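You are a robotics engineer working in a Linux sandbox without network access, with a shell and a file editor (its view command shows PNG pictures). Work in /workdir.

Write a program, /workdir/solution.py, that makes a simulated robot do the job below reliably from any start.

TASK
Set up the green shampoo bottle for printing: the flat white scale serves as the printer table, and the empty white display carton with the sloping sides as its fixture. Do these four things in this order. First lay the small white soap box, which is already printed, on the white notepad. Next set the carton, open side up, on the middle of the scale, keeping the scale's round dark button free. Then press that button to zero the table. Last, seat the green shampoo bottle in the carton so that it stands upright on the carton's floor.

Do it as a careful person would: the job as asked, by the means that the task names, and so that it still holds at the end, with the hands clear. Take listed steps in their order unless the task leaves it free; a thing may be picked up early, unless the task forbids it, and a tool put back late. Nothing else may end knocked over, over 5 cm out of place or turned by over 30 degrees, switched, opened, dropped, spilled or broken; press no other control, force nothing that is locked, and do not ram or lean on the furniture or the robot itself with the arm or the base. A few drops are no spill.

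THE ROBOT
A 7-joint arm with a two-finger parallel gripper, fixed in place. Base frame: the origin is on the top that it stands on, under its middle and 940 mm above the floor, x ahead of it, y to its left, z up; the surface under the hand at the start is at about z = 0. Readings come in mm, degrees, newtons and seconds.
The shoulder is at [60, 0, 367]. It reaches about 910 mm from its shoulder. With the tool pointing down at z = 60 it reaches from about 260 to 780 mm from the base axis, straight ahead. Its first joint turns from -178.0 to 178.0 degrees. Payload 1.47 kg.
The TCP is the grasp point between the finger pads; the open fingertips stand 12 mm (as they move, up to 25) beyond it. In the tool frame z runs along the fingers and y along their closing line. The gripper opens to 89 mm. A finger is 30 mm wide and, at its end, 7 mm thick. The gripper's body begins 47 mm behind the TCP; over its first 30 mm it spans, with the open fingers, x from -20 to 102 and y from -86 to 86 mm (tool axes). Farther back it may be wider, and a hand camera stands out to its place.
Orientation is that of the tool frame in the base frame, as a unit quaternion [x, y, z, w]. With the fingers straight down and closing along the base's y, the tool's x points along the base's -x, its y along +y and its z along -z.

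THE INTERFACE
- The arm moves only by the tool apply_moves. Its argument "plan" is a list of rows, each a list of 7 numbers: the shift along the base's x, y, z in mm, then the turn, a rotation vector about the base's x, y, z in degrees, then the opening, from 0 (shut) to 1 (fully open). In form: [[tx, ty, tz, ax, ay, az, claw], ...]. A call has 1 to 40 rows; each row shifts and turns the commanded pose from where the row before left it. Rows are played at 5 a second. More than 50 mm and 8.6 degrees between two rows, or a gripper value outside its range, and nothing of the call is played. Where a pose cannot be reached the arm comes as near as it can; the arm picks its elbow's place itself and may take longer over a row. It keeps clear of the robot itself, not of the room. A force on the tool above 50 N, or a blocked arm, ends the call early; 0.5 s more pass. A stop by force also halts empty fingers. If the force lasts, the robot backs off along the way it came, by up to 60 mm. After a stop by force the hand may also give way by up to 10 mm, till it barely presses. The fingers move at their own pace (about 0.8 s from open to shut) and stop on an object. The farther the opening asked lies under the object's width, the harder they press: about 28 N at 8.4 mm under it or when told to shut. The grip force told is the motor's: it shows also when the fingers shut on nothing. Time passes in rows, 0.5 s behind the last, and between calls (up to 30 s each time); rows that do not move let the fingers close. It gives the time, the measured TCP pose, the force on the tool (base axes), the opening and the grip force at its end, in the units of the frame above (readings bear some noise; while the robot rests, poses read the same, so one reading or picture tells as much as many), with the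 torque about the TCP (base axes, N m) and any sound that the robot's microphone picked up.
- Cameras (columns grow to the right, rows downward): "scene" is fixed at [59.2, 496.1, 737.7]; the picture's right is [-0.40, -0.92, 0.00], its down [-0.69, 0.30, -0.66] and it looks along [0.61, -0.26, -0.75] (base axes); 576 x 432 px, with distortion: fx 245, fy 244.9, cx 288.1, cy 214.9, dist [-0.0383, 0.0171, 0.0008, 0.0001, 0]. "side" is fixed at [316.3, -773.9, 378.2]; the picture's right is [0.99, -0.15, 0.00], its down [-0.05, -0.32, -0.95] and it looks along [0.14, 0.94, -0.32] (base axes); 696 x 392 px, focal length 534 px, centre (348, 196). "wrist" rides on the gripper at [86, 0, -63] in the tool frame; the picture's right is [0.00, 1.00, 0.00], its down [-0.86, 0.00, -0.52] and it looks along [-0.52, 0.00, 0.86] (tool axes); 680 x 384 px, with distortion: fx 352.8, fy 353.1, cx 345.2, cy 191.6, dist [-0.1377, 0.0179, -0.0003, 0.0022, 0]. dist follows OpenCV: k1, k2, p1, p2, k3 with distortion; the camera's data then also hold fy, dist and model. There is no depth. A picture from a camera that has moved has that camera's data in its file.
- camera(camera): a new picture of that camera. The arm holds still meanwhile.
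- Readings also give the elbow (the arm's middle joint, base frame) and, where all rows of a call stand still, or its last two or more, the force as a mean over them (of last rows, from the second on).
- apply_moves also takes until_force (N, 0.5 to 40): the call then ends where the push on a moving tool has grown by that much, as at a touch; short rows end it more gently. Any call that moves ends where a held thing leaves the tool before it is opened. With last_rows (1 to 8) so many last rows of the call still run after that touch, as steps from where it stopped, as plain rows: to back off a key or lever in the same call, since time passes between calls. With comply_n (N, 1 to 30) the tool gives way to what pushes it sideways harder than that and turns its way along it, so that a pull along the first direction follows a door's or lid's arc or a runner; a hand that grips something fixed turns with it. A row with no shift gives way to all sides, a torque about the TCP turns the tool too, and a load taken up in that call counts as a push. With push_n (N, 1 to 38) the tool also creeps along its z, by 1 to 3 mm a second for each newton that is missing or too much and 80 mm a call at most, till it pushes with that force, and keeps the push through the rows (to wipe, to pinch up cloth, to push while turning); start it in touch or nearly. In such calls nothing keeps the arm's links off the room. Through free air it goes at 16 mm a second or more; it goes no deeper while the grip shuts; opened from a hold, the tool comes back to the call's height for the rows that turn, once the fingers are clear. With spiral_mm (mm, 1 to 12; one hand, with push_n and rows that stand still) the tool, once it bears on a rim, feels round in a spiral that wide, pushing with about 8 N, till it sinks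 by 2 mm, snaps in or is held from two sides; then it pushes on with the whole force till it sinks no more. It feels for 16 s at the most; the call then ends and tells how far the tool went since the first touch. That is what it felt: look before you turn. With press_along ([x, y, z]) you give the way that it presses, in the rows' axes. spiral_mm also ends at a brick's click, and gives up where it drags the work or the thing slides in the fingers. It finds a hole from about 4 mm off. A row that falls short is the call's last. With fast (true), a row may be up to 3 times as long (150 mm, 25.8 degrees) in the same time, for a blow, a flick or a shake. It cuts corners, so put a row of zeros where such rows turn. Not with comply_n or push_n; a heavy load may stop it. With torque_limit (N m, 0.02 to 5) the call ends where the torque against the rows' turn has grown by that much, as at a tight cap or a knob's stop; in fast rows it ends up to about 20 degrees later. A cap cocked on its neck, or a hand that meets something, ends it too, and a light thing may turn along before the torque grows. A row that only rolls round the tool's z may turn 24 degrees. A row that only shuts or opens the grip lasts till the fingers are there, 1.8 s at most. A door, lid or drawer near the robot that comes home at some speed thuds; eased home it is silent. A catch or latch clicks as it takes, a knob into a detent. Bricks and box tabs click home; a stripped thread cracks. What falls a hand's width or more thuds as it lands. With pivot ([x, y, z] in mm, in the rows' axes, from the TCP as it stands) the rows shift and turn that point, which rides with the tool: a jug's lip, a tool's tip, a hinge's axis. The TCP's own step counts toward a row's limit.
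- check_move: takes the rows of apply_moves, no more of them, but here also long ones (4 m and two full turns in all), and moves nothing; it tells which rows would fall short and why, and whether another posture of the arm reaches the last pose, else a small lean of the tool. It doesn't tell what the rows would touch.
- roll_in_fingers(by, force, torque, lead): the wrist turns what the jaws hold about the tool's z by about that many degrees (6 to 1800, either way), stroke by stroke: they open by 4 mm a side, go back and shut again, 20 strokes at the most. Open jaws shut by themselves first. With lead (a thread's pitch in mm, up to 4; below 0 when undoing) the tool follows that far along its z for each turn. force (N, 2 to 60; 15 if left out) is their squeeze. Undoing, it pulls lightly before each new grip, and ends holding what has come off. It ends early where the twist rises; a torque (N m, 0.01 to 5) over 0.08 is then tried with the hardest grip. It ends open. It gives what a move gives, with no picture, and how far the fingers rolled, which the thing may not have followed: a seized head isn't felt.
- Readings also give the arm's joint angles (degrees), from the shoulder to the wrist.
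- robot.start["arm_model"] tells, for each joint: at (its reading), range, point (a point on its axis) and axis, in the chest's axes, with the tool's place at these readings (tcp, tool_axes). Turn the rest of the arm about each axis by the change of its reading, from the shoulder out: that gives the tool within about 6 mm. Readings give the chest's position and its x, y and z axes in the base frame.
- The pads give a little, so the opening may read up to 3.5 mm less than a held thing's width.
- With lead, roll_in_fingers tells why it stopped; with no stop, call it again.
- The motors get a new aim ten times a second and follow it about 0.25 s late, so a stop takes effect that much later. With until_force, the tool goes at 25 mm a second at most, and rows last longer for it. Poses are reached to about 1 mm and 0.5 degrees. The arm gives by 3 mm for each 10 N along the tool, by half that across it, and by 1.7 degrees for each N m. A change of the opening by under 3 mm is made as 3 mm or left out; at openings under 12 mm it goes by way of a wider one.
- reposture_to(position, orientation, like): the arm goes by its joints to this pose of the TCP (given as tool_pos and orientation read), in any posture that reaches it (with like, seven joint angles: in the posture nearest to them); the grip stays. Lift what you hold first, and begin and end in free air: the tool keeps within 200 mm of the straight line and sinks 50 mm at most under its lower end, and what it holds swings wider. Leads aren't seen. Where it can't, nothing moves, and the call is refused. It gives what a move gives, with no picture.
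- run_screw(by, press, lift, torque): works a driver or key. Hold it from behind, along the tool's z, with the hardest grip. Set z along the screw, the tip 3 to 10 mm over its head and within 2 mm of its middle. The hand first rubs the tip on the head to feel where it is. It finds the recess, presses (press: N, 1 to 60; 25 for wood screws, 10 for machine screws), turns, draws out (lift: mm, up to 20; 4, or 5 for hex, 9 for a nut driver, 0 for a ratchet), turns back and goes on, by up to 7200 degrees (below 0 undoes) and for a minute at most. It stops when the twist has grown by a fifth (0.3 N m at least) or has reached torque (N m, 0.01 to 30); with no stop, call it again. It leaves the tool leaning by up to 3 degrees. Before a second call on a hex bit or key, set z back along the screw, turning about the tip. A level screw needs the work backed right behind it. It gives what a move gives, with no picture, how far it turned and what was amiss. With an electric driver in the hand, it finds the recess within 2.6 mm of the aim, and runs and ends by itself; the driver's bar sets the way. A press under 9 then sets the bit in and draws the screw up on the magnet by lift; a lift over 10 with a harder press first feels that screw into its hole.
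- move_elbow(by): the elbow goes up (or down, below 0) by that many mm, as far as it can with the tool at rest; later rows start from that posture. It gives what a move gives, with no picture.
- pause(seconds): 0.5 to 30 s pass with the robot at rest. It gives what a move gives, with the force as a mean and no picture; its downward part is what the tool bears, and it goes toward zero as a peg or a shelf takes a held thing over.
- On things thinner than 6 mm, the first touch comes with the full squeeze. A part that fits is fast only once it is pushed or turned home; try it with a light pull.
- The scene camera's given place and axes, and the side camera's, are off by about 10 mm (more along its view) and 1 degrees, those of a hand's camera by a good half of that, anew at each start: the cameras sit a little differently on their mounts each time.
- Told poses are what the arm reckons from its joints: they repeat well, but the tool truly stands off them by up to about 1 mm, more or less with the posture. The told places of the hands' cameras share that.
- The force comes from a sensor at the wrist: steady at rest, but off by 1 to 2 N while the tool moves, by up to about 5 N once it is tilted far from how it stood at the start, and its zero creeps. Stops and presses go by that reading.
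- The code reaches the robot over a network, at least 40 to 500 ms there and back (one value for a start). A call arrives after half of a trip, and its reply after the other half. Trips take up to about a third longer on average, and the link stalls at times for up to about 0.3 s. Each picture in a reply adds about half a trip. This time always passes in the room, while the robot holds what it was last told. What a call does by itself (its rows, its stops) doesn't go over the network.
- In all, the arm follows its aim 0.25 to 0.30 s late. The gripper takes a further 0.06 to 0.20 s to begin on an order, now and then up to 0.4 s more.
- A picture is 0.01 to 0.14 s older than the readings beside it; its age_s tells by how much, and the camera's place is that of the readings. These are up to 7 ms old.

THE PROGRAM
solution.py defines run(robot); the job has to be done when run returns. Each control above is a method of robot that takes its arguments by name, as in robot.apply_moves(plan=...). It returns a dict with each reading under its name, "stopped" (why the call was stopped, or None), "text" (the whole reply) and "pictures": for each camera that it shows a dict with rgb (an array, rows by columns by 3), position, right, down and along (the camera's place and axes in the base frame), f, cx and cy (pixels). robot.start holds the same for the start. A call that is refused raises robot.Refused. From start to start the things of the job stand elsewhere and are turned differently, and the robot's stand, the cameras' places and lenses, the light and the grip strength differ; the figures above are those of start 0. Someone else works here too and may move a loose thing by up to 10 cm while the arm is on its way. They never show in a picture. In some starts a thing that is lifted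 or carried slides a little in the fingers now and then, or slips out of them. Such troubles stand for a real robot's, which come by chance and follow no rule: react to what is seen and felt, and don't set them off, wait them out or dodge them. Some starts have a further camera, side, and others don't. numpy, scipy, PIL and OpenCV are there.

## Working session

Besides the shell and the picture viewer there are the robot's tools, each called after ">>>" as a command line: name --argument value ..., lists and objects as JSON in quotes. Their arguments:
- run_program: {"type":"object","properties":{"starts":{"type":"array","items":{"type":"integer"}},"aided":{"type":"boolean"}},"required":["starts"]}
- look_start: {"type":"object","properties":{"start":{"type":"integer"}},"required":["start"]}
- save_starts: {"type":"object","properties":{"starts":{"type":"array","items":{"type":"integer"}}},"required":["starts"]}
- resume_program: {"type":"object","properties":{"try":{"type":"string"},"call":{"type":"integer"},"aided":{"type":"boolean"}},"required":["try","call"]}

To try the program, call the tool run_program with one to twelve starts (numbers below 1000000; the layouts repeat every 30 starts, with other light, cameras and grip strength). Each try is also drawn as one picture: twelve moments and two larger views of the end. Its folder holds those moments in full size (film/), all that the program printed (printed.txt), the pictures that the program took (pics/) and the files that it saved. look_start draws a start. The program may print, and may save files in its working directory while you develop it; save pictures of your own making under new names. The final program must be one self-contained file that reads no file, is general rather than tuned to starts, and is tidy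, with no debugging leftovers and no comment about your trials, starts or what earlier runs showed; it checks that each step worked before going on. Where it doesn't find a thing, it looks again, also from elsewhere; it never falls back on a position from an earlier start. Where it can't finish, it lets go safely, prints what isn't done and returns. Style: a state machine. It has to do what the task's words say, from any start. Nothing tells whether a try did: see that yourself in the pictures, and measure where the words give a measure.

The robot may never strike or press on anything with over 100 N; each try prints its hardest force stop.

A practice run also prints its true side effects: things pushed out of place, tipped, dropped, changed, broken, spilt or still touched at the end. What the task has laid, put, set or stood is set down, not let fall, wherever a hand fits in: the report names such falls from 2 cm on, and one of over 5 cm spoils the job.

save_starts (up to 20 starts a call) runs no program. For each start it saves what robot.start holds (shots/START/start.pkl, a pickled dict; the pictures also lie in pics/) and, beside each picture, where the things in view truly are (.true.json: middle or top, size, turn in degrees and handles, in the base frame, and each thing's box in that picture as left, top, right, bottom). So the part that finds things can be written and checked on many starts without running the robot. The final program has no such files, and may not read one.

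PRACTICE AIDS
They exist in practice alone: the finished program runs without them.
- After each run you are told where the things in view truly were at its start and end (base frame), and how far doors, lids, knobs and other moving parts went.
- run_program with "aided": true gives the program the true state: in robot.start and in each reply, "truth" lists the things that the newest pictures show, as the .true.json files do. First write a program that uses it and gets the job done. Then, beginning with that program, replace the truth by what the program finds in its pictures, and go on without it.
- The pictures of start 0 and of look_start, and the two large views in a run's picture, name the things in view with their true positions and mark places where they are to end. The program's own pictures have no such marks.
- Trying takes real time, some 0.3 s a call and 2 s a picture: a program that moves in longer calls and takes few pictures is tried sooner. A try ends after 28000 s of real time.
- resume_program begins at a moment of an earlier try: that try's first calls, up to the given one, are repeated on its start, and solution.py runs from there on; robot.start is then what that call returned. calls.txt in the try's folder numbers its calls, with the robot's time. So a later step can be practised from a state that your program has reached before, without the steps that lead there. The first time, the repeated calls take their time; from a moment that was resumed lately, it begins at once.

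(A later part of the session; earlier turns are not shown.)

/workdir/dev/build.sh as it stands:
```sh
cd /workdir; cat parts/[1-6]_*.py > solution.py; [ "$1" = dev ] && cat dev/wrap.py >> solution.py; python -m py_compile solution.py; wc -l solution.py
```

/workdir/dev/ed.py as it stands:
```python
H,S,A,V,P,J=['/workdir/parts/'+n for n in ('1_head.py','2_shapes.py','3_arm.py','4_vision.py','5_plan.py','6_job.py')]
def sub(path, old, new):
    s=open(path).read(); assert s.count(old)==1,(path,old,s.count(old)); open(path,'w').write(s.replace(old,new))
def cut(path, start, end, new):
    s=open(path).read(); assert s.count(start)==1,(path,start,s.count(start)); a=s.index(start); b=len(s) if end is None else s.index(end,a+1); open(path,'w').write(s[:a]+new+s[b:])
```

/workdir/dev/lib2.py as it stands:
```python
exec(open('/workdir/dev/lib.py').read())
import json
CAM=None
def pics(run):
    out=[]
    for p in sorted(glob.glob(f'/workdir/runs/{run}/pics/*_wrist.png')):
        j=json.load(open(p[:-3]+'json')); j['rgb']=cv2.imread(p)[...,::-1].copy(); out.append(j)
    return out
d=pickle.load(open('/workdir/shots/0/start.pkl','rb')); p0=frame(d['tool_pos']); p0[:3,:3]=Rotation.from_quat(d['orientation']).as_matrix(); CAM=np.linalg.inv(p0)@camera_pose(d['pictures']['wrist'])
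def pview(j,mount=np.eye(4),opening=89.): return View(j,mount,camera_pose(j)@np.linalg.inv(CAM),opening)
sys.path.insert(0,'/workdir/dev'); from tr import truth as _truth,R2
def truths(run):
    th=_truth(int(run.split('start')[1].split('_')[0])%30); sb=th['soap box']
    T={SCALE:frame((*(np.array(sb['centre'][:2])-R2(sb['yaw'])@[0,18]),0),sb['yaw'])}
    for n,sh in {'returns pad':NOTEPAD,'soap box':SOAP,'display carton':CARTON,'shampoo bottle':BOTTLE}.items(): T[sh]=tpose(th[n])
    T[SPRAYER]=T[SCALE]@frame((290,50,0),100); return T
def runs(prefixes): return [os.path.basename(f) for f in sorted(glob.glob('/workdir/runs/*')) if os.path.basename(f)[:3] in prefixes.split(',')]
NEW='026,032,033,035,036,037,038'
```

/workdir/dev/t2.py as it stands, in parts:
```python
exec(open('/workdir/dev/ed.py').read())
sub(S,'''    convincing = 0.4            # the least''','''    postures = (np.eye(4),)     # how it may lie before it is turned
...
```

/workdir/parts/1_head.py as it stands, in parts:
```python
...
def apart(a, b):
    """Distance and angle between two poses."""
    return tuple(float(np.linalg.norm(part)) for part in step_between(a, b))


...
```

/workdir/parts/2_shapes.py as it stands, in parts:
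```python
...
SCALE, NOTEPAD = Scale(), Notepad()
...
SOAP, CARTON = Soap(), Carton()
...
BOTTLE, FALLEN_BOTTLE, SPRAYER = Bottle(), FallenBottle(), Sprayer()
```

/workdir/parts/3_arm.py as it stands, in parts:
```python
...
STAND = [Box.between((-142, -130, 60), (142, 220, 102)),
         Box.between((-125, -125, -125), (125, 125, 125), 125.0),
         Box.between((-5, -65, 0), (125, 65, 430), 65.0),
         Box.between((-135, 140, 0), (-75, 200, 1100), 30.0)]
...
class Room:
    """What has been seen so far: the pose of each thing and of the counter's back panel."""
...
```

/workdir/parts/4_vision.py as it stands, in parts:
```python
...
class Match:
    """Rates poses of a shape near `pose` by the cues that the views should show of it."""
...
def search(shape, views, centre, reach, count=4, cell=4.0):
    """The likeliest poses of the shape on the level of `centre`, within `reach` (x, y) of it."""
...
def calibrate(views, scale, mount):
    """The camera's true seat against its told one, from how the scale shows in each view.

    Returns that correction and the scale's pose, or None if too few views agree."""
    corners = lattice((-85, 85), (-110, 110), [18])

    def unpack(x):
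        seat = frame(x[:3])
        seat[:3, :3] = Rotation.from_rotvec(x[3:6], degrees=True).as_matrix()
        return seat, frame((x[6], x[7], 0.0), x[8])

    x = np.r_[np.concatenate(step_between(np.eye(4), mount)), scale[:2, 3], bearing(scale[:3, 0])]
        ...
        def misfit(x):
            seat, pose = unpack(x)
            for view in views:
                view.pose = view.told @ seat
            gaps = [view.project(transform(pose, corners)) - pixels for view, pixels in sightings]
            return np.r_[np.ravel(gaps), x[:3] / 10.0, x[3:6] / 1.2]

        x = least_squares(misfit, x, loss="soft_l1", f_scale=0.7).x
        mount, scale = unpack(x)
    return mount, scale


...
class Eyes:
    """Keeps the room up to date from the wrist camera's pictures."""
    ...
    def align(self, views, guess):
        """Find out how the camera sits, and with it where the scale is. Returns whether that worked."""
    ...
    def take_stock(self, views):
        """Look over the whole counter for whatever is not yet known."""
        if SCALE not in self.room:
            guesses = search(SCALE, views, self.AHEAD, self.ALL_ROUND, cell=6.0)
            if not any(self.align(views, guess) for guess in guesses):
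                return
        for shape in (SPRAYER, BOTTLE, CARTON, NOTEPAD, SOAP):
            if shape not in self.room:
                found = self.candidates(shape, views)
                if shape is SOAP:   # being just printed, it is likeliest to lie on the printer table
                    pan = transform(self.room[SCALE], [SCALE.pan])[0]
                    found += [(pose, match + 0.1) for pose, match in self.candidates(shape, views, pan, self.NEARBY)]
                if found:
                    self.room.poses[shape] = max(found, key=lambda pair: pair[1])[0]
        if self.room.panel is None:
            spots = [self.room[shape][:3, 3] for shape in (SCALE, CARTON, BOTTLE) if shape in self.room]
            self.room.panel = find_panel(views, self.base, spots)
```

```bash
cd /workdir && cp -r parts dev/parts_032 && python - <<'E'
exec(open('dev/ed.py').read())
sub(V,'''    Returns that correction and the scale's pose, or None if too few views agree."""''','''    Returns that correction and the scale's pose, or None if the views do not agree on it."""''')
sub(V,'''        mount, scale = unpack(x)
    return mount, scale
''','''        mount, scale = unpack(x)
    return (mount, scale) if Match(SCALE, scale, views, STAND)(scale[None], 1.8)[0] > SCALE.convincing else None
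''')
sub(V,'''            guesses = search(SCALE, views, self.AHEAD, self.ALL_ROUND, cell=6.0)
            if not any(self.align(views, guess) for guess in guesses):
''','''            guesses = search(SCALE, views, self.AHEAD, self.ALL_ROUND, count=24, cell=6.0)
            if not any(self.align(views, guess) for guess in filter(self.on_counter, guesses)):
''')
E
cat dev/lib.py; cat > dev/s8.py <<'E'
exec(open('/workdir/dev/lib2.py').read())
from multiprocessing import Pool
import time
def one(a):
    run,sl=a; P=pics(run); T=truths(run); views=[pview(j) for j in P[sl]]
    t=time.process_time()
    ey=Eyes(None,Room(),np.array([60.,0,0])); ey.take_stock(views); out=[]
    for sh in (SCALE,NOTEPAD,SOAP,CARTON,BOTTLE,SPRAYER):
        if sh in ey.room:
            d,an=apart(ey.room[sh],T[sh]); out.append(f'{sh.name[:4]} {d:3.0f}/{(an if sh not in (BOTTLE,SPRAYER) else 0):3.0f}')
        else: out.append(f'{sh.name[:4]} ---/---')
    return f"{run:20s} {int(run.split('start')[1])%30:2d} {sl.start:2d} "+'  '.join(out)+f' panel {ey.room.panel is not None} {time.process_time()-t:.0f}s'
if __name__=='__main__':
    jobs=[('038_start107115',s) for s in (slice(1,11),slice(11,23),slice(23,33),slice(33,45))]+[(r,slice(1,11)) for r in runs('032,033,035,036,037,038')]
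    with Pool(2) as p:
        for l in p.imap(one,jobs): print(l,flush=True)
E
bash dev/build.sh && time python dev/s8.py
```

```text
import sys,pickle,time,glob,os
exec(''.join(open('/workdir/parts/'+n).read() for n in ('1_head.py','2_shapes.py','3_arm.py','4_vision.py','5_plan.py')))
np.set_printoptions(precision=2,suppress=True,linewidth=220)
NAMES={'scale':SCALE,'notepad':NOTEPAD,'soap box':SOAP,'carton':CARTON,'shampoo bottle':BOTTLE,'spray bottle':SPRAYER}
def load(run): return pickle.load(open(f'/workdir/runs/{run}/shots.pkl','rb'))
def tpose(t): return frame((*t['centre'][:2],t['foot_top_z'][0]),t['yaw'])
def tool(s):
    p=frame(s['read']['tool_pos']); p[:3,:3]=Rotation.from_quat(s['read']['orientation']).as_matrix(); return p
def mkview(s,mount=np.eye(4)): return View(s['pic'],mount,tool(s),float(np.clip(s['read']['opening'],0,89)))
def known(s): return {NAMES[k]:tpose(t) for k,t in s['known'].items() if k in NAMES and 'yaw' in t and 'foot_top_z' in t}
def err(p,t,sym=360):
    d=p[:3,3]-t[:3,3]; a=(bearing(p[:3,0])-bearing(t[:3,0])+sym/2)%sym-sym/2
    return f'd {d.round(1)} yaw {a:5.1f} tilt {np.degrees(np.arccos(min(p[2,2],1))):.1f}'
def draw(v,items,gain=1.4):
    im=np.clip(255*(v.rgb/255*gain)**.75,0,255).astype(np.uint8)[...,::-1].copy(); im[v.clear==0]//=2
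    for sh,p,col in items:
        eye=local(p,v.eye)
        for c in sh.cues(eye):
            h=sh.hidden(eye,c.points[:,:3])
            if h.all(): continue
            for u in v.project(transform(p,c.points[~h,:3])):
                if np.abs(u).max()<3000: cv2.circle(im,(int(u[0]*16),int(u[1]*16)),14,col,-1,cv2.LINE_AA,4)
    return im
def mosaic(ims,cols,w,out='/workdir/dev/m1.png'):
    ims=[cv2.resize(i,(w,int(w*i.shape[0]/i.shape[1])),interpolation=cv2.INTER_AREA) for i in ims]
    while len(ims)%cols: ims.append(ims[0]*0)
    cv2.imwrite(out,np.vstack([np.hstack(ims[i:i+cols]) for i in range(0,len(ims),cols)]))
RUNS=['005_start0','006_start1','006_start3','006_start5','006_start6','006_start10']
def rview(s): return mkview(s,s['mount'])
def rroom(s):
    r=Room(); r.poses={NAMES[k]:v for k,v in s['room'].items()}; r.panel=s['panel']; return r
def show(items,cols=3,w=640,gain=1.3,raw=False):
    ims=[]; cache={}
    for run,i in items:
        if run not in cache: cache[run]=load(run)
        s=cache[run][i]; v=rview(s); K=known(s)
        im=draw(v,[] if raw else [(NAMES[k],p,(0,255,255)) for k,p in s['room'].items() if local(v.pose,p[:3,3])[2]>20],gain)
        cv2.putText(im,f'{run} #{i} {s["tag"]}',(5,20),0,.6,(0,255,0),1); ims.append(im)
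    mosaic(ims,cols,w)
1753 solution.py
038_start107115      15  1 scal   1/  0  note   1/  0  soap   1/  0  cart   3/  0  sham   1/  0  spra   2/  0 panel True 33s
038_start107115      15 11 scal   2/  1  note   3/  1  soap   2/  0  cart   2/  1  sham   6/  0  spra   6/  0 panel True 38s
038_start107115      15 23 scal   1/  0  note   1/  0  soap   1/  0  cart   2/  0  sham   0/  0  spra   2/  0 panel True 26s
038_start107115      15 33 scal   2/  1  note   3/  1  soap   3/  1  cart   2/  1  sham   6/  0  spra   5/  0 panel True 34s
032_start164916       6  1 scal   1/  0  note   1/  0  soap   1/  0  cart   1/  0  sham   2/  0  spra   3/  0 panel True 24s
032_start168007       7  1 scal   2/  0  note   1/  0  soap   2/  0  cart   1/  0  sham   2/  0  spra   2/  0 panel True 24s
032_start269499       9  1 scal   4/  0  note   3/  0  soap   4/  0  cart   4/  1  sham   4/  0  spra   3/  0 panel True 24s
032_start427152      12  1 scal   2/  0  note   1/  0  soap   2/  0  cart   3/  0  sham   2/  0  spra   5/  0 panel True 23s
033_start504827      17  1 scal   1/  0  note   3/  0  soap   2/  0  cart   3/  0  sham   1/  0  spra   1/  0 panel True 23s
033_start527484      24  1 scal   2/  0  note   3/  0  soap   3/  0  cart   4/  0  sham   3/  0  spra   1/  0 panel True 24s
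033_start843581      11  1 scal   1/  0  note   1/  0  soap   0/  0  cart   2/  1  sham   1/  0  spra   4/  0 panel True 23s
033_start844793      23  1 scal   3/  0  note   3/  0  soap   3/  0  cart   3/  0  sham   3/  0  spra   6/  0 panel True 24s
035_start186918      18  1 scal   1/  0  note   1/  0  soap   1/  0  cart   1/  1  sham   1/  0  spra   1/  0 panel True 25s
035_start197281       1  1 scal   1/  0  note   1/  0  soap   1/  0  cart   1/  1  sham   1/  0  spra   2/  0 panel True 23s
035_start4385         5  1 scal   1/  0  note   2/  0  soap   1/  0  cart   3/  1  sham   1/  0  spra   2/  0 panel True 23s
035_start640105      25  1 scal   2/  0  note   2/  1  soap   2/  0  cart   3/  1  sham   2/  0  spra   1/  0 panel True 24s
036_start222063       3  1 scal   2/  0  note   2/  0  soap   3/  0  cart   1/  0  sham   3/  0  spra   3/  0 panel True 25s
036_start412432      22  1 scal   1/  0  note   1/  1  soap   1/  0  cart   2/  0  sham   3/  0  spra   2/  0 panel True 25s
036_start552790      10  1 scal   1/  0  note   1/  0  soap   1/  0  cart   2/  1  sham   0/  0  spra   3/  0 panel True 26s
036_start873989      29  1 scal   1/  0  note   1/  0  soap   1/  0  cart   4/  1  sham   2/  0  spra   2/  0 panel True 24s
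037_start163928       8  1 scal   1/  0  note   1/  0  soap   2/  0  cart   3/  2  sham   2/  0  spra   1/  0 panel True 24s
037_start322130      20  1 scal   1/  0  note   1/  0  soap   1/  0  cart   3/  0  sham   1/  0  spra   2/  0 panel True 24s
037_start461404       4  1 scal   2/  0  note   1/  0  soap   2/  0  cart   2/  0  sham   2/  0  spra   5/  0 panel True 24s
037_start974144      14  1 scal   3/  0  note   3/  0  soap   3/  0  cart   5/  1  sham   4/  0  spra   2/  0 panel True 23s
038_start103423      13  1 scal   1/  0  note   1/  1  soap   1/  0  cart   3/  1  sham   1/  0  spra   5/  0 panel True 24s
038_start107115      15  1 scal   1/  0  note   1/  0  soap   1/  0  cart   3/  0  sham   1/  0  spra   2/  0 panel True 25s
038_start338391      21  1 scal   2/  0  note   2/  0  soap   2/  0  cart   2/  0  sham   2/  0  spra   6/  0 panel True 23s
038_start659866      16  1 scal   2/  0  note   2/  0  soap   2/  0  cart   1/  1  sham   3/  0  spra   4/  0 panel True 23s
real	6m13.155s
user	11m53.550s
sys	0m13.023s
```

```bash
cd /workdir && cat dev/tr.py && python - <<'E'
exec(open('/workdir/dev/lib2.py').read())
for k in range(30):
    try:
        T=truths(f'0_start{k}')
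        print(k,' '.join(f"{s.name[:4]} {T[s][:2,3].round()} r={np.hypot(*(T[s][:2,3]-(60,0))):.0f}" for s in (SCALE,NOTEPAD,CARTON,BOTTLE)))
    except Exception as e: print(k,e)
E
ls runs | tail -40; python - <<'E'
import random
random.seed(4242)
for l in (15,17,27,19,0,26,2,28,15,20,22,9,5,12,24,7): print(30*random.randrange(1000,33000)+l,l)
E
```

```text
import pickle, json, glob, sys, numpy as np
def truth(s):
    th={}
    for f in glob.glob(f'/workdir/shots/{s}/pics/*.true.json'):
        for t in json.load(open(f))['things']:
            th[t['name']+('' if 'centre' in t else ' top')]=t
    return th
def R2(a):
    a=np.radians(a);return np.array([[np.cos(a),-np.sin(a)],[np.sin(a),np.cos(a)]])
if __name__=='__main__':
  for s in range(20):
    d=pickle.load(open(f'shots/{s}/start.pkl','rb'))
    th=truth(s)
    sb=th['soap box']; yaw=sb['yaw']; c=np.array(sb['centre'][:2])-R2(yaw)@[0,18]
    f=lambda p: (R2(-yaw)@(np.array(p[:2])-c)).round()
    o=f'{s:2d} yaw {yaw:4.0f} base {f([0,0])} tool {f(d["tool_pos"])} z{d["tool_pos"][2]:.0f}'
    for n in ['display carton','shampoo bottle','returns pad']:
        t=th[n]; o+=f' | {n[:7]} {f(t["centre"])} {(t["yaw"]-yaw+180)%360-180:4.0f} r{np.hypot(*t["centre"][:2]):.0f}'
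    o+=f' scale r{np.hypot(*c):.0f}'
    print(o)
  print(truth(0)['spray bottle'],truth(0)['sponge'])
0 scal [ 516. -191.] r=495 note [244.  95.] r=207 cart [624. 107.] r=574 sham [741.  62.] r=684
1 scal [ 481. -156.] r=449 note [240.  27.] r=182 cart [664.  50.] r=606 sham [842. -33.] r=783
2 scal [450. 130.] r=411 note [254. 148.] r=244 cart [261. 408.] r=455 sham [568. 355.] r=620
3 scal [450. 130.] r=411 note [250. 163.] r=250 cart [521. 346.] r=576 sham [429. 489.] r=613
4 scal [ 516. -191.] r=495 note [257.  98.] r=220 cart [684.  71.] r=628 sham [ 820. -223.] r=792
5 scal [ 230. -300.] r=345 note [239. 158.] r=239 cart [ 519. -201.] r=501 sham [ 537. -496.] r=688
6 scal [304.  21.] r=245 note [ 66. 289.] r=289 cart [467. 216.] r=461 sham [741. 134.] r=694
7 scal [450. 230.] r=453 note [259. 191.] r=276 cart [405. 470.] r=583 sham [521. 528.] r=701
8 scal [550.  80.] r=496 note [ 313. -153.] r=296 cart [600. 289.] r=612 sham [644. 425.] r=722
9 scal [550.  80.] r=496 note [ 286. -140.] r=266 cart [393. 319.] r=461 sham [758. 255.] r=743
10 scal [750.  80.] r=695 note [312. 128.] r=283 cart [752. 345.] r=773 sham [867. 471.] r=934
11 scal [500. 130.] r=459 note [299. -85.] r=254 cart [398. 409.] r=531 sham [736. 420.] r=796
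12 scal [450. 180.] r=430 note [266. 217.] r=299 cart [288. 444.] r=499 sham [554. 360.] r=611
13 scal [400. 180.] r=385 note [227. 170.] r=238 cart [366. 447.] r=542 sham [562. 526.] r=727
14 scal [450. 180.] r=430 note [249.  12.] r=189 cart [296. 457.] r=514 sham [672. 475.] r=775
15 scal [ 230. -200.] r=262 note [199. 122.] r=185 cart [ 490. -273.] r=509 sham [ 546. -517.] r=710
16 scal [ 481. -226.] r=478 note [ 154. -181.] r=204 cart [675.  41.] r=616 sham [820. -53.] r=762
17 scal [ 516. -403.] r=609 note [ 141. -341.] r=350 cart [ 604. -103.] r=554 sham [ 670. -301.] r=680
18 scal [500. 180.] r=475 note [211. 165.] r=224 cart [502. 449.] r=630 sham [683. 422.] r=752
19 scal [ 481. -156.] r=449 note [262.  51.] r=208 cart [619. 120.] r=572 sham [ 802. -111.] r=750
20 scal [550.  80.] r=496 note [257.  89.] r=216 cart [577. 327.] r=612 sham [790. 431.] r=848
21 scal [ 481. -156.] r=449 note [ 178. -183.] r=218 cart [640.  18.] r=580 sham [ 825. -143.] r=778
22 scal [ 445. -120.] r=403 note [208. 154.] r=214 cart [690.  67.] r=634 sham [ 754. -175.] r=716
23 scal [500. 230.] r=496 note [267. 195.] r=284 cart [314. 532.] r=590 sham [613. 478.] r=731
24 scal [500. 130.] r=459 note [ 253. -108.] r=221 cart [373. 361.] r=478 sham [731. 450.] r=808
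25 scal [450. 230.] r=453 note [212. 253.] r=295 cart [441. 454.] r=593 sham [652. 502.] r=776
26 scal [500. 130.] r=459 note [288. -92.] r=246 cart [321. 432.] r=505 sham [603. 523.] r=754
27 scal [ 130. -400.] r=406 note [  97. -210.] r=213 cart [ 481. -395.] r=577 sham [ 367. -634.] r=704
28 scal [ 516. -191.] r=495 note [218. 134.] r=207 cart [758.  25.] r=698 sham [ 769. -206.] r=738
29 scal [450. 230.] r=453 note [211. 267.] r=307 cart [418. 564.] r=668 sham [632. 489.] r=753
026_start52
026_start53
026_start54
026_start55
026_start56
026_start57
026_start58
026_start59
026_start70
026_start77
027_start486257
028_start486257
029_start486257
030_start486257
031_start486257
032_start164916
032_start168007
032_start269499
032_start427152
033_start504827
033_start527484
033_start843581
033_start844793
034_start504827
035_start186918
035_start197281
035_start4385
035_start640105
036_start222063
036_start412432
036_start552790
036_start873989
037_start163928
037_start322130
037_start461404
037_start974144
038_start103423
038_start107115
038_start338391
038_start659866
877815 15
962837 17
438657 27
159529 19
57960 0
636146 26
413642 2
402538 28
345555 15
300440 20
211792 22
536799 9
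515255 5
53532 12
829884 24
491197 7
```

>>> run_program --starts '[107115,124887,108109,52620]'

```text
start 107115: the program ran to its end; ended at 308 s after 174 calls; force stops 0; side effects: none; picture: runs/039_start107115/film.png
truly, at the start (base frame, mm): soap box middle [248.0, -200.0, 35.0], turned -90.0 degrees; returns pad middle [199.0, 122.0, 3.0], turned 69.0 degrees; display carton middle [490.0, -273.0, 48.0], turned -26.0 degrees; kitchen scale pan top [248.0, -200.0, 18.0], turned -90.0 degrees; kitchen scale tare button middle [144.0, -255.0, 19.0], slid to -0.0 (shut 0.0, open 2.0); shampoo bottle middle [546.0, -517.0, 91.0], turned 85.0 degrees; display carton top [490.0, -273.0, 3.0], turned -26.0 degrees; spray bottle trigger middle [244.0, -496.0, 225.0], turned to -0.0 degrees (shut 0.0, open 20.0); spray bottle middle [280.0, -490.0, 135.0], turned 10.0 degrees; sponge middle [195.0, -395.0, 16.0]; kitchen scale middle [230.0, -200.0, 9.0], turned -90.0 degrees
truly, at the end (base frame, mm): soap box middle [199.0, 123.0, 23.0], turned -5.0 degrees; returns pad middle [199.0, 122.0, 3.0], turned 69.0 degrees; display carton middle [247.0, -200.0, 65.0], turned 0.0 degrees; kitchen scale pan top [248.0, -200.0, 18.0], turned -90.0 degrees; kitchen scale tare button middle [144.0, -255.0, 19.0], slid to -0.0 (shut 0.0, open 2.0); shampoo bottle middle [247.0, -200.0, 112.0], turned 130.0 degrees; display carton top [247.0, -200.0, 21.0], turned 0.0 degrees; spray bottle trigger middle [244.0, -496.0, 225.0], turned to -0.0 degrees (shut 0.0, open 20.0); spray bottle middle [280.0, -490.0, 135.0], turned 10.0 degrees; sponge middle [195.0, -395.0, 16.0]
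truly, parts that move: kitchen scale tare button slides from 0 (shut) to 2 (open) mm: -0 at the start, -0 to 1.7 on the way, -0 at the end; spray bottle trigger turns from 0 (shut) to 20 (open) degrees: -0 at the start, -0 to -0 on the way, -0 at the end; barcode scanner trigger turns from 0 (shut) to 12 (open) degrees: -0 at the start, -0 to -0 on the way, -0 at the end
Done.

start 124887: the program ran to its end; ended at 477 s after 253 calls; force stops 0; side effects: none; picture: runs/039_start124887/film.png
truly, at the start (base frame, mm): soap box middle [148.0, -400.0, 35.0], turned -90.0 degrees; returns pad middle [97.0, -210.0, 3.0], turned -13.0 degrees; display carton middle [481.0, -395.0, 48.0], turned 176.0 degrees; kitchen scale pan top [148.0, -400.0, 18.0], turned -90.0 degrees; kitchen scale tare button middle [44.0, -455.0, 19.0], slid to -0.0 (shut 0.0, open 2.0); shampoo bottle middle [367.0, -634.0, 91.0], turned 48.0 degrees; display carton top [481.0, -395.0, 3.0], turned 176.0 degrees; kitchen scale middle [130.0, -400.0, 9.0], turned -90.0 degrees; spray bottle trigger middle [144.0, -696.0, 225.0], turned to -0.0 degrees (shut 0.0, open 20.0); sponge middle [95.0, -595.0, 16.0]; spray bottle middle [180.0, -690.0, 135.0], turned 10.0 degrees
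truly, at the end (base frame, mm): soap box middle [96.0, -210.0, 23.0], turned -102.0 degrees; returns pad middle [97.0, -210.0, 3.0], turned -13.0 degrees; display carton middle [146.0, -399.0, 65.0], turned 0.0 degrees; kitchen scale pan top [148.0, -400.0, 18.0], turned -90.0 degrees; kitchen scale tare button middle [44.0, -455.0, 19.0], slid to -0.0 (shut 0.0, open 2.0); shampoo bottle middle [142.0, -401.0, 112.0], turned 113.0 degrees; display carton top [146.0, -399.0, 21.0], turned 0.0 degrees; spray bottle trigger middle [144.0, -696.0, 225.0], turned to -0.0 degrees (shut 0.0, open 20.0)
truly, parts that move: kitchen scale tare button slides from 0 (shut) to 2 (open) mm: -0 at the start, -0 to 1.6 on the way, -0 at the end; spray bottle trigger turns from 0 (shut) to 20 (open) degrees: -0 at the start, -0 to -0 on the way, -0 at the end; barcode scanner trigger turns from 0 (shut) to 12 (open) degrees: -0 at the start, -0 to -0 on the way, -0 at the end
CARRY: stopped in row 11: the held thing left the tool; the commanded pose is now the measured one
CARRY: stopped in row 5: the held thing left the tool; the commanded pose is now the measured one
Done.

start 108109: the program ran to its end; ended at 304 s after 167 calls; force stops 0; side effects: none; picture: runs/039_start108109/film.png
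truly, at the start (base frame, mm): soap box middle [494.0, -143.0, 35.0], turned -45.0 degrees; returns pad middle [262.0, 51.0, 3.0], turned -154.0 degrees; display carton middle [619.0, 120.0, 48.0], turned 73.0 degrees; kitchen scale pan top [494.0, -143.0, 18.0], turned -45.0 degrees; kitchen scale tare button middle [459.0, -255.0, 19.0], slid to -0.0 (shut 0.0, open 2.0); shampoo bottle middle [802.0, -111.0, 91.0], turned -23.0 degrees; display carton top [619.0, 120.0, 3.0], turned 73.0 degrees; kitchen scale middle [481.0, -155.0, 9.0], turned -45.0 degrees; spray bottle trigger middle [700.0, -355.0, 225.0], turned to -0.0 degrees (shut 0.0, open 20.0); sponge middle [594.0, -318.0, 16.0]; spray bottle middle [721.0, -325.0, 135.0], turned 55.0 degrees
truly, at the end (base frame, mm): soap box middle [262.0, 51.0, 23.0], turned -64.0 degrees; returns pad middle [262.0, 51.0, 3.0], turned -154.0 degrees; display carton middle [493.0, -143.0, 65.0], turned 45.0 degrees; kitchen scale tare button middle [459.0, -255.0, 19.0], slid to -0.0 (shut 0.0, open 2.0); shampoo bottle middle [493.0, -144.0, 112.0], turned -98.0 degrees
truly, parts that move: kitchen scale tare button slides from 0 (shut) to 2 (open) mm: -0 at the start, -0 to 1.6 on the way, -0 at the end; spray bottle trigger turns from 0 (shut) to 20 (open) degrees: -0 at the start, -0 to -0 on the way, -0 at the end; barcode scanner trigger turns from 0 (shut) to 12 (open) degrees: -0 at the start, -0 to -0 on the way, -0 at the end
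Done.

start 52620: the program ran to its end; ended at 313 s after 168 calls; force stops 0; side effects: none; picture: runs/039_start52620/film.png
truly, at the start (base frame, mm): soap box middle [529.0, -178.0, 35.0], turned -45.0 degrees; returns pad middle [244.0, 96.0, 3.0], turned -77.0 degrees; display carton middle [624.0, 107.0, 48.0], turned -46.0 degrees; kitchen scale pan top [529.0, -178.0, 18.0], turned -45.0 degrees; kitchen scale tare button middle [494.0, -290.0, 19.0], slid to -0.0 (shut 0.0, open 2.0); shampoo bottle middle [741.0, 63.0, 91.0], turned -46.0 degrees; display carton top [624.0, 107.0, 3.0], turned -46.0 degrees; kitchen scale middle [516.0, -191.0, 9.0], turned -45.0 degrees; sponge middle [629.0, -353.0, 16.0]; spray bottle trigger middle [736.0, -390.0, 225.0], turned to -0.0 degrees (shut 0.0, open 20.0)
truly, at the end (base frame, mm): soap box middle [243.0, 95.0, 23.0], turned 13.0 degrees; returns pad middle [244.0, 96.0, 3.0], turned -77.0 degrees; display carton middle [528.0, -176.0, 65.0], turned 45.0 degrees; kitchen scale pan top [529.0, -178.0, 18.0], turned -45.0 degrees; kitchen scale tare button middle [494.0, -290.0, 19.0], slid to -0.0 (shut 0.0, open 2.0); shampoo bottle middle [526.0, -176.0, 112.0], turned -29.0 degrees; display carton top [528.0, -176.0, 21.0], turned 45.0 degrees
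truly, parts that move: kitchen scale tare button slides from 0 (shut) to 2 (open) mm: -0 at the start, -0 to 1.6 on the way, -0 at the end; spray bottle trigger turns from 0 (shut) to 20 (open) degrees: -0 at the start, -0 to -0 on the way, -0 at the end
Done.
```

View /workdir/runs/039_start107115/film.png

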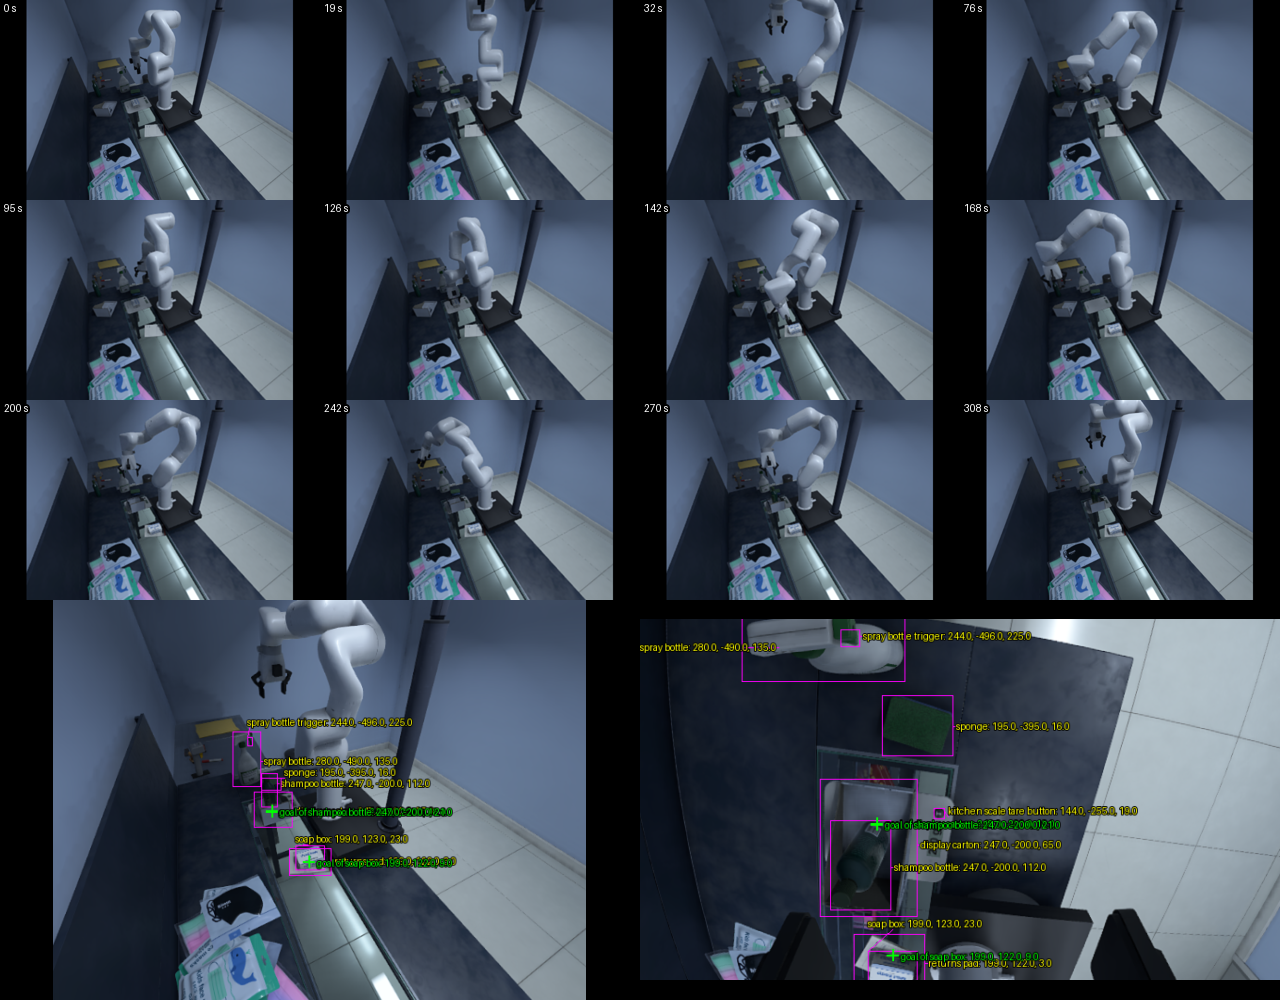

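View /workdir/runs/039_start124887/film.png

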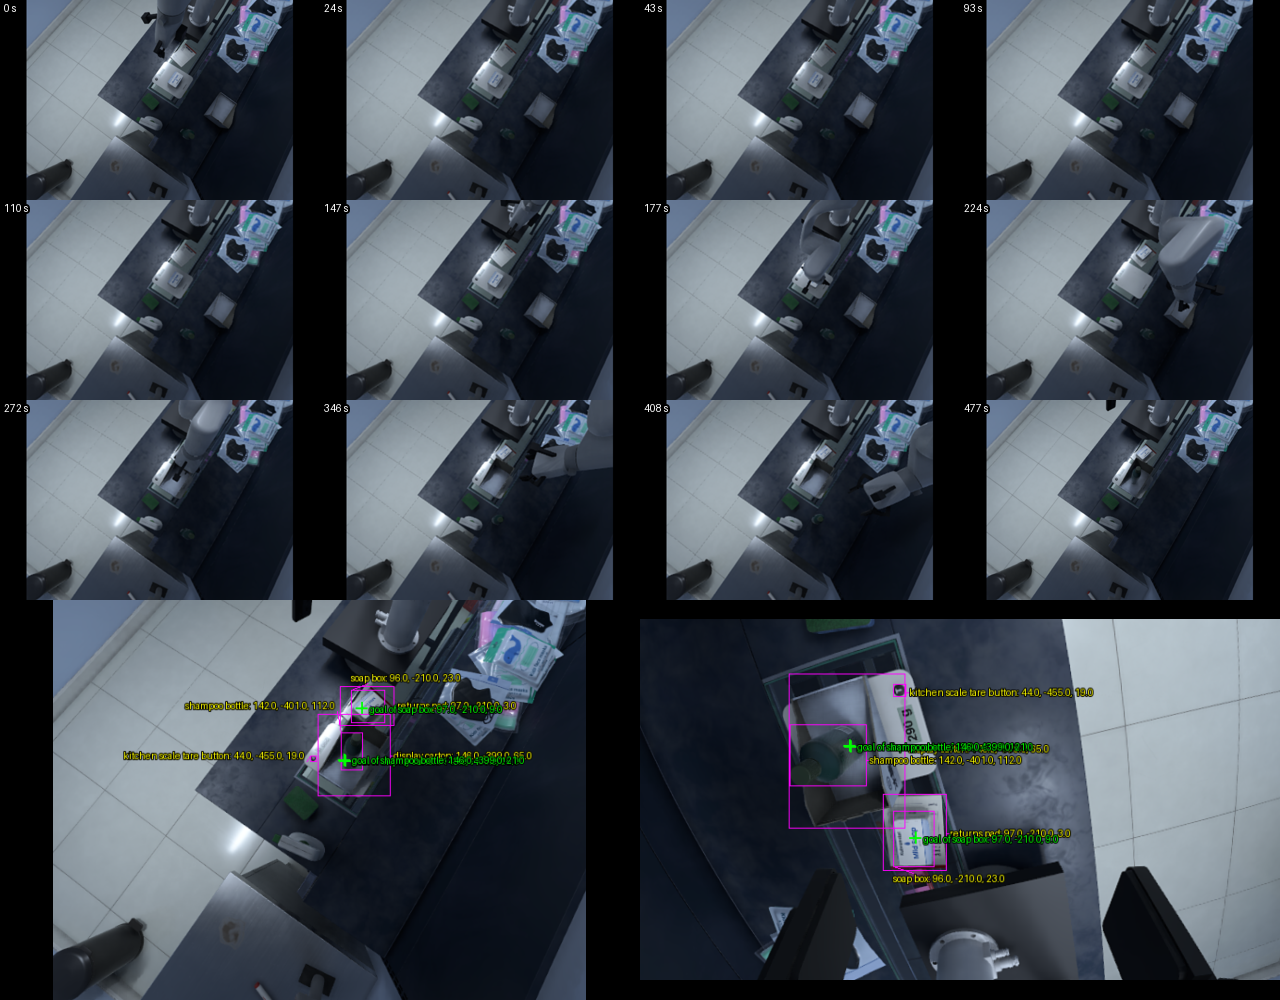

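>>> run_program --starts '[640856,816542,538888,877815]'

```text
start 640856: the program ran to its end; ended at 353 s after 171 calls; force stops 0; side effects: none; picture: runs/040_start640856/film.png
truly, at the start (base frame, mm): soap box middle [500.0, 148.0, 35.0], turned 0.0 degrees; returns pad middle [288.0, -92.0, 3.0], turned -13.0 degrees; display carton middle [321.0, 432.0, 48.0], turned 172.0 degrees; kitchen scale pan top [500.0, 148.0, 18.0], turned 0.0 degrees; kitchen scale tare button middle [555.0, 44.0, 19.0], slid to -0.0 (shut 0.0, open 2.0); shampoo bottle middle [603.0, 523.0, 91.0], turned 176.0 degrees; kitchen scale middle [500.0, 130.0, 9.0], turned 0.0 degrees; sponge middle [695.0, 95.0, 16.0]; spray bottle trigger middle [796.0, 144.0, 225.0], turned to -0.0 degrees (shut 0.0, open 20.0)
truly, at the end (base frame, mm): soap box middle [288.0, -90.0, 23.0], turned -103.0 degrees; returns pad middle [288.0, -92.0, 3.0], turned -13.0 degrees; display carton middle [498.0, 150.0, 65.0], turned 90.0 degrees; kitchen scale pan top [500.0, 148.0, 18.0], turned 0.0 degrees; kitchen scale tare button middle [555.0, 44.0, 19.0], slid to -0.0 (shut 0.0, open 2.0); shampoo bottle middle [501.0, 149.0, 112.0], turned -155.0 degrees; display carton top [498.0, 150.0, 21.0], turned 90.0 degrees; spray bottle trigger middle [796.0, 144.0, 225.0], turned to -0.0 degrees (shut 0.0, open 20.0)
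truly, parts that move: kitchen scale tare button slides from 0 (shut) to 2 (open) mm: -0 at the start, -0 to 1.6 on the way, -0 at the end; spray bottle trigger turns from 0 (shut) to 20 (open) degrees: -0 at the start, -0 to -0 on the way, -0 at the end
Done.

start 816542: the program ran to its end; ended at 293 s after 168 calls; force stops 0; side effects: none; picture: runs/040_start816542/film.png
truly, at the start (base frame, mm): soap box middle [450.0, 148.0, 35.0], turned 0.0 degrees; returns pad middle [254.0, 148.0, 3.0], turned 119.0 degrees; display carton middle [261.0, 408.0, 48.0], turned 8.0 degrees; kitchen scale pan top [450.0, 148.0, 18.0], turned 0.0 degrees; kitchen scale tare button middle [505.0, 44.0, 19.0], slid to -0.0 (shut 0.0, open 2.0); shampoo bottle middle [568.0, 355.0, 91.0], turned -1.0 degrees; display carton top [261.0, 408.0, 3.0], turned 8.0 degrees; kitchen scale middle [450.0, 130.0, 9.0], turned 0.0 degrees; kids mask pack middle [78.0, 387.0, 6.0], turned 166.0 degrees; black cloth mask pack middle [42.0, 366.0, 27.0], turned 99.0 degrees; pink and green mask pack middle [45.0, 410.0, 22.0], turned -164.0 degrees; spray bottle trigger middle [746.0, 144.0, 225.0], turned to -0.0 degrees (shut 0.0, open 20.0); sponge middle [645.0, 95.0, 16.0]; spray bottle middle [740.0, 180.0, 135.0], turned 100.0 degrees
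truly, at the end (base frame, mm): soap box middle [254.0, 148.0, 23.0], turned 28.0 degrees; returns pad middle [254.0, 148.0, 3.0], turned 119.0 degrees; display carton middle [452.0, 149.0, 65.0], turned 90.0 degrees; kitchen scale pan top [450.0, 148.0, 18.0], turned 0.0 degrees; kitchen scale tare button middle [505.0, 44.0, 19.0], slid to -0.0 (shut 0.0, open 2.0); shampoo bottle middle [455.0, 151.0, 112.0], turned 30.0 degrees; display carton top [452.0, 149.0, 21.0], turned 90.0 degrees
truly, parts that move: kitchen scale tare button slides from 0 (shut) to 2 (open) mm: -0 at the start, -0 to 1.6 on the way, -0 at the end; spray bottle trigger turns from 0 (shut) to 20 (open) degrees: -0 at the start, -0 to -0 on the way, -0 at the end
Done.

start 538888: the program ran to its end; ended at 397 s after 196 calls; force stops 0; side effects: none; picture: runs/040_start538888/film.png
truly, at the start (base frame, mm): soap box middle [529.0, -178.0, 35.0], turned -45.0 degrees; returns pad middle [218.0, 134.0, 3.0], turned 30.0 degrees; display carton middle [758.0, 26.0, 48.0], turned -129.0 degrees; kitchen scale pan top [529.0, -178.0, 18.0], turned -45.0 degrees; kitchen scale tare button middle [494.0, -290.0, 19.0], slid to -0.0 (shut 0.0, open 2.0); shampoo bottle middle [769.0, -206.0, 91.0], turned -12.0 degrees; display carton top [758.0, 26.0, 3.0], turned -129.0 degrees; kitchen scale middle [516.0, -191.0, 9.0], turned -45.0 degrees; spray bottle trigger middle [736.0, -390.0, 225.0], turned to -0.0 degrees (shut 0.0, open 20.0); sponge middle [629.0, -353.0, 16.0]
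truly, at the end (base frame, mm): soap box middle [220.0, 135.0, 23.0], turned 33.0 degrees; returns pad middle [218.0, 134.0, 3.0], turned 30.0 degrees; display carton middle [526.0, -177.0, 65.0], turned 45.0 degrees; kitchen scale pan top [529.0, -178.0, 18.0], turned -45.0 degrees; kitchen scale tare button middle [494.0, -290.0, 19.0], slid to -0.0 (shut 0.0, open 2.0); shampoo bottle middle [526.0, -179.0, 112.0], turned -57.0 degrees; display carton top [526.0, -177.0, 21.0], turned 45.0 degrees; spray bottle trigger middle [736.0, -390.0, 225.0], turned to -0.0 degrees (shut 0.0, open 20.0)
truly, parts that move: kitchen scale tare button slides from 0 (shut) to 2 (open) mm: -0 at the start, -0 to 1.5 on the way, -0 at the end; spray bottle trigger turns from 0 (shut) to 20 (open) degrees: -0 at the start, -0 to -0 on the way, -0 at the end
CARRY: stopped in row 19: the held thing left the tool; the commanded pose is now the measured one
Done.

start 877815: the program ran to its end; ended at 457 s after 220 calls; force stops 0; side effects: none; picture: runs/040_start877815/film.png
truly, at the start (base frame, mm): soap box middle [248.0, -200.0, 35.0], turned -90.0 degrees; returns pad middle [199.0, 122.0, 3.0], turned 69.0 degrees; display carton middle [490.0, -273.0, 48.0], turned -26.0 degrees; kitchen scale pan top [248.0, -200.0, 18.0], turned -90.0 degrees; kitchen scale tare button middle [144.0, -255.0, 19.0], slid to -0.0 (shut 0.0, open 2.0); shampoo bottle middle [546.0, -517.0, 91.0], turned 85.0 degrees; display carton top [490.0, -273.0, 3.0], turned -26.0 degrees; kitchen scale middle [230.0, -200.0, 9.0], turned -90.0 degrees; kids mask pack middle [487.0, 172.0, 6.0], turned 76.0 degrees; black cloth mask pack middle [466.0, 208.0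, 27.0], turned 9.0 degrees; pink and green mask pack middle [510.0, 205.0, 22.0], turned 106.0 degrees
truly, at the end (base frame, mm): soap box middle [197.0, 120.0, 23.0], turned -6.0 degrees; returns pad middle [199.0, 122.0, 3.0], turned 69.0 degrees; display carton middle [248.0, -200.0, 65.0], turned 0.0 degrees; kitchen scale pan top [248.0, -200.0, 18.0], turned -90.0 degrees; kitchen scale tare button middle [144.0, -255.0, 19.0], slid to -0.0 (shut 0.0, open 2.0); shampoo bottle middle [249.0, -202.0, 112.0], turned 30.0 degrees; display carton top [248.0, -200.0, 21.0], turned 0.0 degrees
truly, parts that move: kitchen scale tare button slides from 0 (shut) to 2 (open) mm: -0 at the start, -0 to 1.7 on the way, -0 at the end; spray bottle trigger turns from 0 (shut) to 20 (open) degrees: -0 at the start, -0 to -0 on the way, -0 at the end; barcode scanner trigger turns from 0 (shut) to 12 (open) degrees: -0 at the start, -0 to -0 on the way, -0 at the end
APPROACH: the soap box has been moved
CARRY: stopped in row 5: the held thing left the tool; the commanded pose is now the measured one
Done.
```

>>> run_program --starts '[962837,438657,159529,57960]'

```text
start 962837: the program ran to its end; ended at 333 s after 167 calls; force stops 0; side effects: none; picture: runs/041_start962837/film.png
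truly, at the start (base frame, mm): soap box middle [529.0, -390.0, 35.0], turned -45.0 degrees; returns pad middle [141.0, -341.0, 3.0], turned 147.0 degrees; display carton middle [604.0, -103.0, 48.0], turned -157.0 degrees; kitchen scale pan top [529.0, -390.0, 18.0], turned -45.0 degrees; kitchen scale tare button middle [494.0, -503.0, 19.0], slid to -0.0 (shut 0.0, open 2.0); shampoo bottle middle [670.0, -301.0, 91.0], turned -139.0 degrees; kitchen scale middle [516.0, -403.0, 9.0], turned -45.0 degrees
truly, at the end (base frame, mm): soap box middle [141.0, -341.0, 23.0], turned -123.0 degrees; returns pad middle [141.0, -342.0, 3.0], turned 147.0 degrees; display carton middle [529.0, -390.0, 65.0], turned -135.0 degrees; kitchen scale pan top [529.0, -390.0, 18.0], turned -45.0 degrees; kitchen scale tare button middle [494.0, -503.0, 19.0], slid to -0.0 (shut 0.0, open 2.0); shampoo bottle middle [501.0, -375.0, 112.0], turned -170.0 degrees; display carton top [529.0, -390.0, 21.0], turned -135.0 degrees
truly, parts that move: kitchen scale tare button slides from 0 (shut) to 2 (open) mm: -0 at the start, -0 to 2 on the way, -0 at the end; spray bottle trigger turns from 0 (shut) to 20 (open) degrees: -0 at the start, -0 to -0 on the way, -0 at the end
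Done.

start 438657: the program ran to its end; ended at 278 s after 164 calls; force stops 0; side effects: none; picture: runs/041_start438657/film.png
truly, at the start (base frame, mm): soap box middle [148.0, -400.0, 35.0], turned -90.0 degrees; returns pad middle [97.0, -210.0, 3.0], turned -13.0 degrees; display carton middle [481.0, -395.0, 48.0], turned 176.0 degrees; kitchen scale pan top [148.0, -400.0, 18.0], turned -90.0 degrees; kitchen scale tare button middle [44.0, -455.0, 19.0], slid to -0.0 (shut 0.0, open 2.0); shampoo bottle middle [367.0, -634.0, 91.0], turned 48.0 degrees; display carton top [481.0, -395.0, 3.0], turned 176.0 degrees; spray bottle trigger middle [144.0, -696.0, 225.0], turned to -0.0 degrees (shut 0.0, open 20.0); spray bottle middle [180.0, -690.0, 135.0], turned 10.0 degrees; kitchen scale middle [130.0, -400.0, 9.0], turned -90.0 degrees; sponge middle [95.0, -595.0, 16.0]
truly, at the end (base frame, mm): soap box middle [96.0, -211.0, 23.0], turned -102.0 degrees; returns pad middle [97.0, -210.0, 3.0], turned -13.0 degrees; display carton middle [146.0, -394.0, 65.0], turned 0.0 degrees; kitchen scale pan top [148.0, -400.0, 18.0], turned -90.0 degrees; kitchen scale tare button middle [44.0, -455.0, 19.0], slid to -0.0 (shut 0.0, open 2.0); shampoo bottle middle [143.0, -394.0, 112.0], turned 4.0 degrees; display carton top [146.0, -394.0, 21.0], turned 0.0 degrees; spray bottle trigger middle [144.0, -696.0, 225.0], turned to -0.0 degrees (shut 0.0, open 20.0)
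truly, parts that move: kitchen scale tare button slides from 0 (shut) to 2 (open) mm: -0 at the start, -0 to 1.6 on the way, -0 at the end; spray bottle trigger turns from 0 (shut) to 20 (open) degrees: -0 at the start, -0 to -0 on the way, -0 at the end
Done.

start 159529: the program ran to its end; ended at 371 s after 214 calls; force stops 0; side effects: none; picture: runs/041_start159529/film.png
truly, at the start (base frame, mm): soap box middle [494.0, -143.0, 35.0], turned -45.0 degrees; returns pad middle [262.0, 51.0, 3.0], turned -154.0 degrees; display carton middle [619.0, 120.0, 48.0], turned 73.0 degrees; kitchen scale pan top [494.0, -143.0, 18.0], turned -45.0 degrees; kitchen scale tare button middle [459.0, -255.0, 19.0], slid to -0.0 (shut 0.0, open 2.0); shampoo bottle middle [802.0, -112.0, 91.0], turned -23.0 degrees; display carton top [619.0, 120.0, 3.0], turned 73.0 degrees; kitchen scale middle [481.0, -156.0, 9.0], turned -45.0 degrees; spray bottle trigger middle [700.0, -355.0, 225.0], turned to -0.0 degrees (shut 0.0, open 20.0); sponge middle [594.0, -318.0, 16.0]; spray bottle middle [721.0, -325.0, 135.0], turned 55.0 degrees
truly, at the end (base frame, mm): soap box middle [262.0, 52.0, 23.0], turned -65.0 degrees; returns pad middle [262.0, 51.0, 3.0], turned -154.0 degrees; display carton middle [493.0, -143.0, 65.0], turned 45.0 degrees; kitchen scale pan top [494.0, -143.0, 18.0], turned -45.0 degrees; kitchen scale tare button middle [459.0, -255.0, 19.0], slid to -0.0 (shut 0.0, open 2.0); shampoo bottle middle [492.0, -145.0, 112.0], turned -98.0 degrees; display carton top [493.0, -143.0, 21.0], turned 45.0 degrees; spray bottle trigger middle [700.0, -355.0, 225.0], turned to -0.0 degrees (shut 0.0, open 20.0)
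truly, parts that move: kitchen scale tare button slides from 0 (shut) to 2 (open) mm: -0 at the start, -0 to 1.6 on the way, -0 at the end; spray bottle trigger turns from 0 (shut) to 20 (open) degrees: -0 at the start, -0 to -0 on the way, -0 at the end
ZERO: the carton has been moved
Done.

start 57960: the program ran to its end; ended at 325 s after 168 calls; force stops 0; side effects: none; picture: runs/041_start57960/film.png
truly, at the start (base frame, mm): soap box middle [529.0, -178.0, 35.0], turned -45.0 degrees; returns pad middle [244.0, 96.0, 3.0], turned -77.0 degrees; display carton middle [624.0, 107.0, 48.0], turned -46.0 degrees; kitchen scale pan top [529.0, -178.0, 18.0], turned -45.0 degrees; kitchen scale tare button middle [494.0, -290.0, 19.0], slid to -0.0 (shut 0.0, open 2.0); shampoo bottle middle [741.0, 63.0, 91.0], turned -46.0 degrees; display carton top [624.0, 107.0, 3.0], turned -46.0 degrees; black cloth mask pack middle [394.0, 264.0, 27.0], turned 54.0 degrees; kids mask pack middle [435.0, 254.0, 6.0], turned 121.0 degrees; pink and green mask pack middle [428.0, 294.0, 22.0], turned 151.0 degrees; kids mask pack middle [339.0, 413.0, 45.0], turned 71.0 degrees; kids mask pack middle [292.0, 432.0, 67.0], turned 142.0 degrees; black cloth mask pack middle [295.0, 417.0, 31.0], turned 103.0 degrees; kids mask pack middle [305.0, 455.0, 57.0], turned 134.0 degrees; kids mask pack middle [333.0, 459.0, 21.0], turned 55.0 degrees
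truly, at the end (base frame, mm): soap box middle [242.0, 97.0, 23.0], turned 12.0 degrees; returns pad middle [244.0, 96.0, 3.0], turned -77.0 degrees; display carton middle [528.0, -175.0, 65.0], turned 45.0 degrees; kitchen scale pan top [529.0, -178.0, 18.0], turned -45.0 degrees; kitchen scale tare button middle [494.0, -290.0, 19.0], slid to -0.0 (shut 0.0, open 2.0); shampoo bottle middle [529.0, -174.0, 112.0], turned -31.0 degrees; display carton top [528.0, -175.0, 21.0], turned 45.0 degrees
truly, parts that move: kitchen scale tare button slides from 0 (shut) to 2 (open) mm: -0 at the start, -0 to 1.5 on the way, -0 at the end; spray bottle trigger turns from 0 (shut) to 20 (open) degrees: -0 at the start, -0 to -0 on the way, -0 at the end
Done.
```

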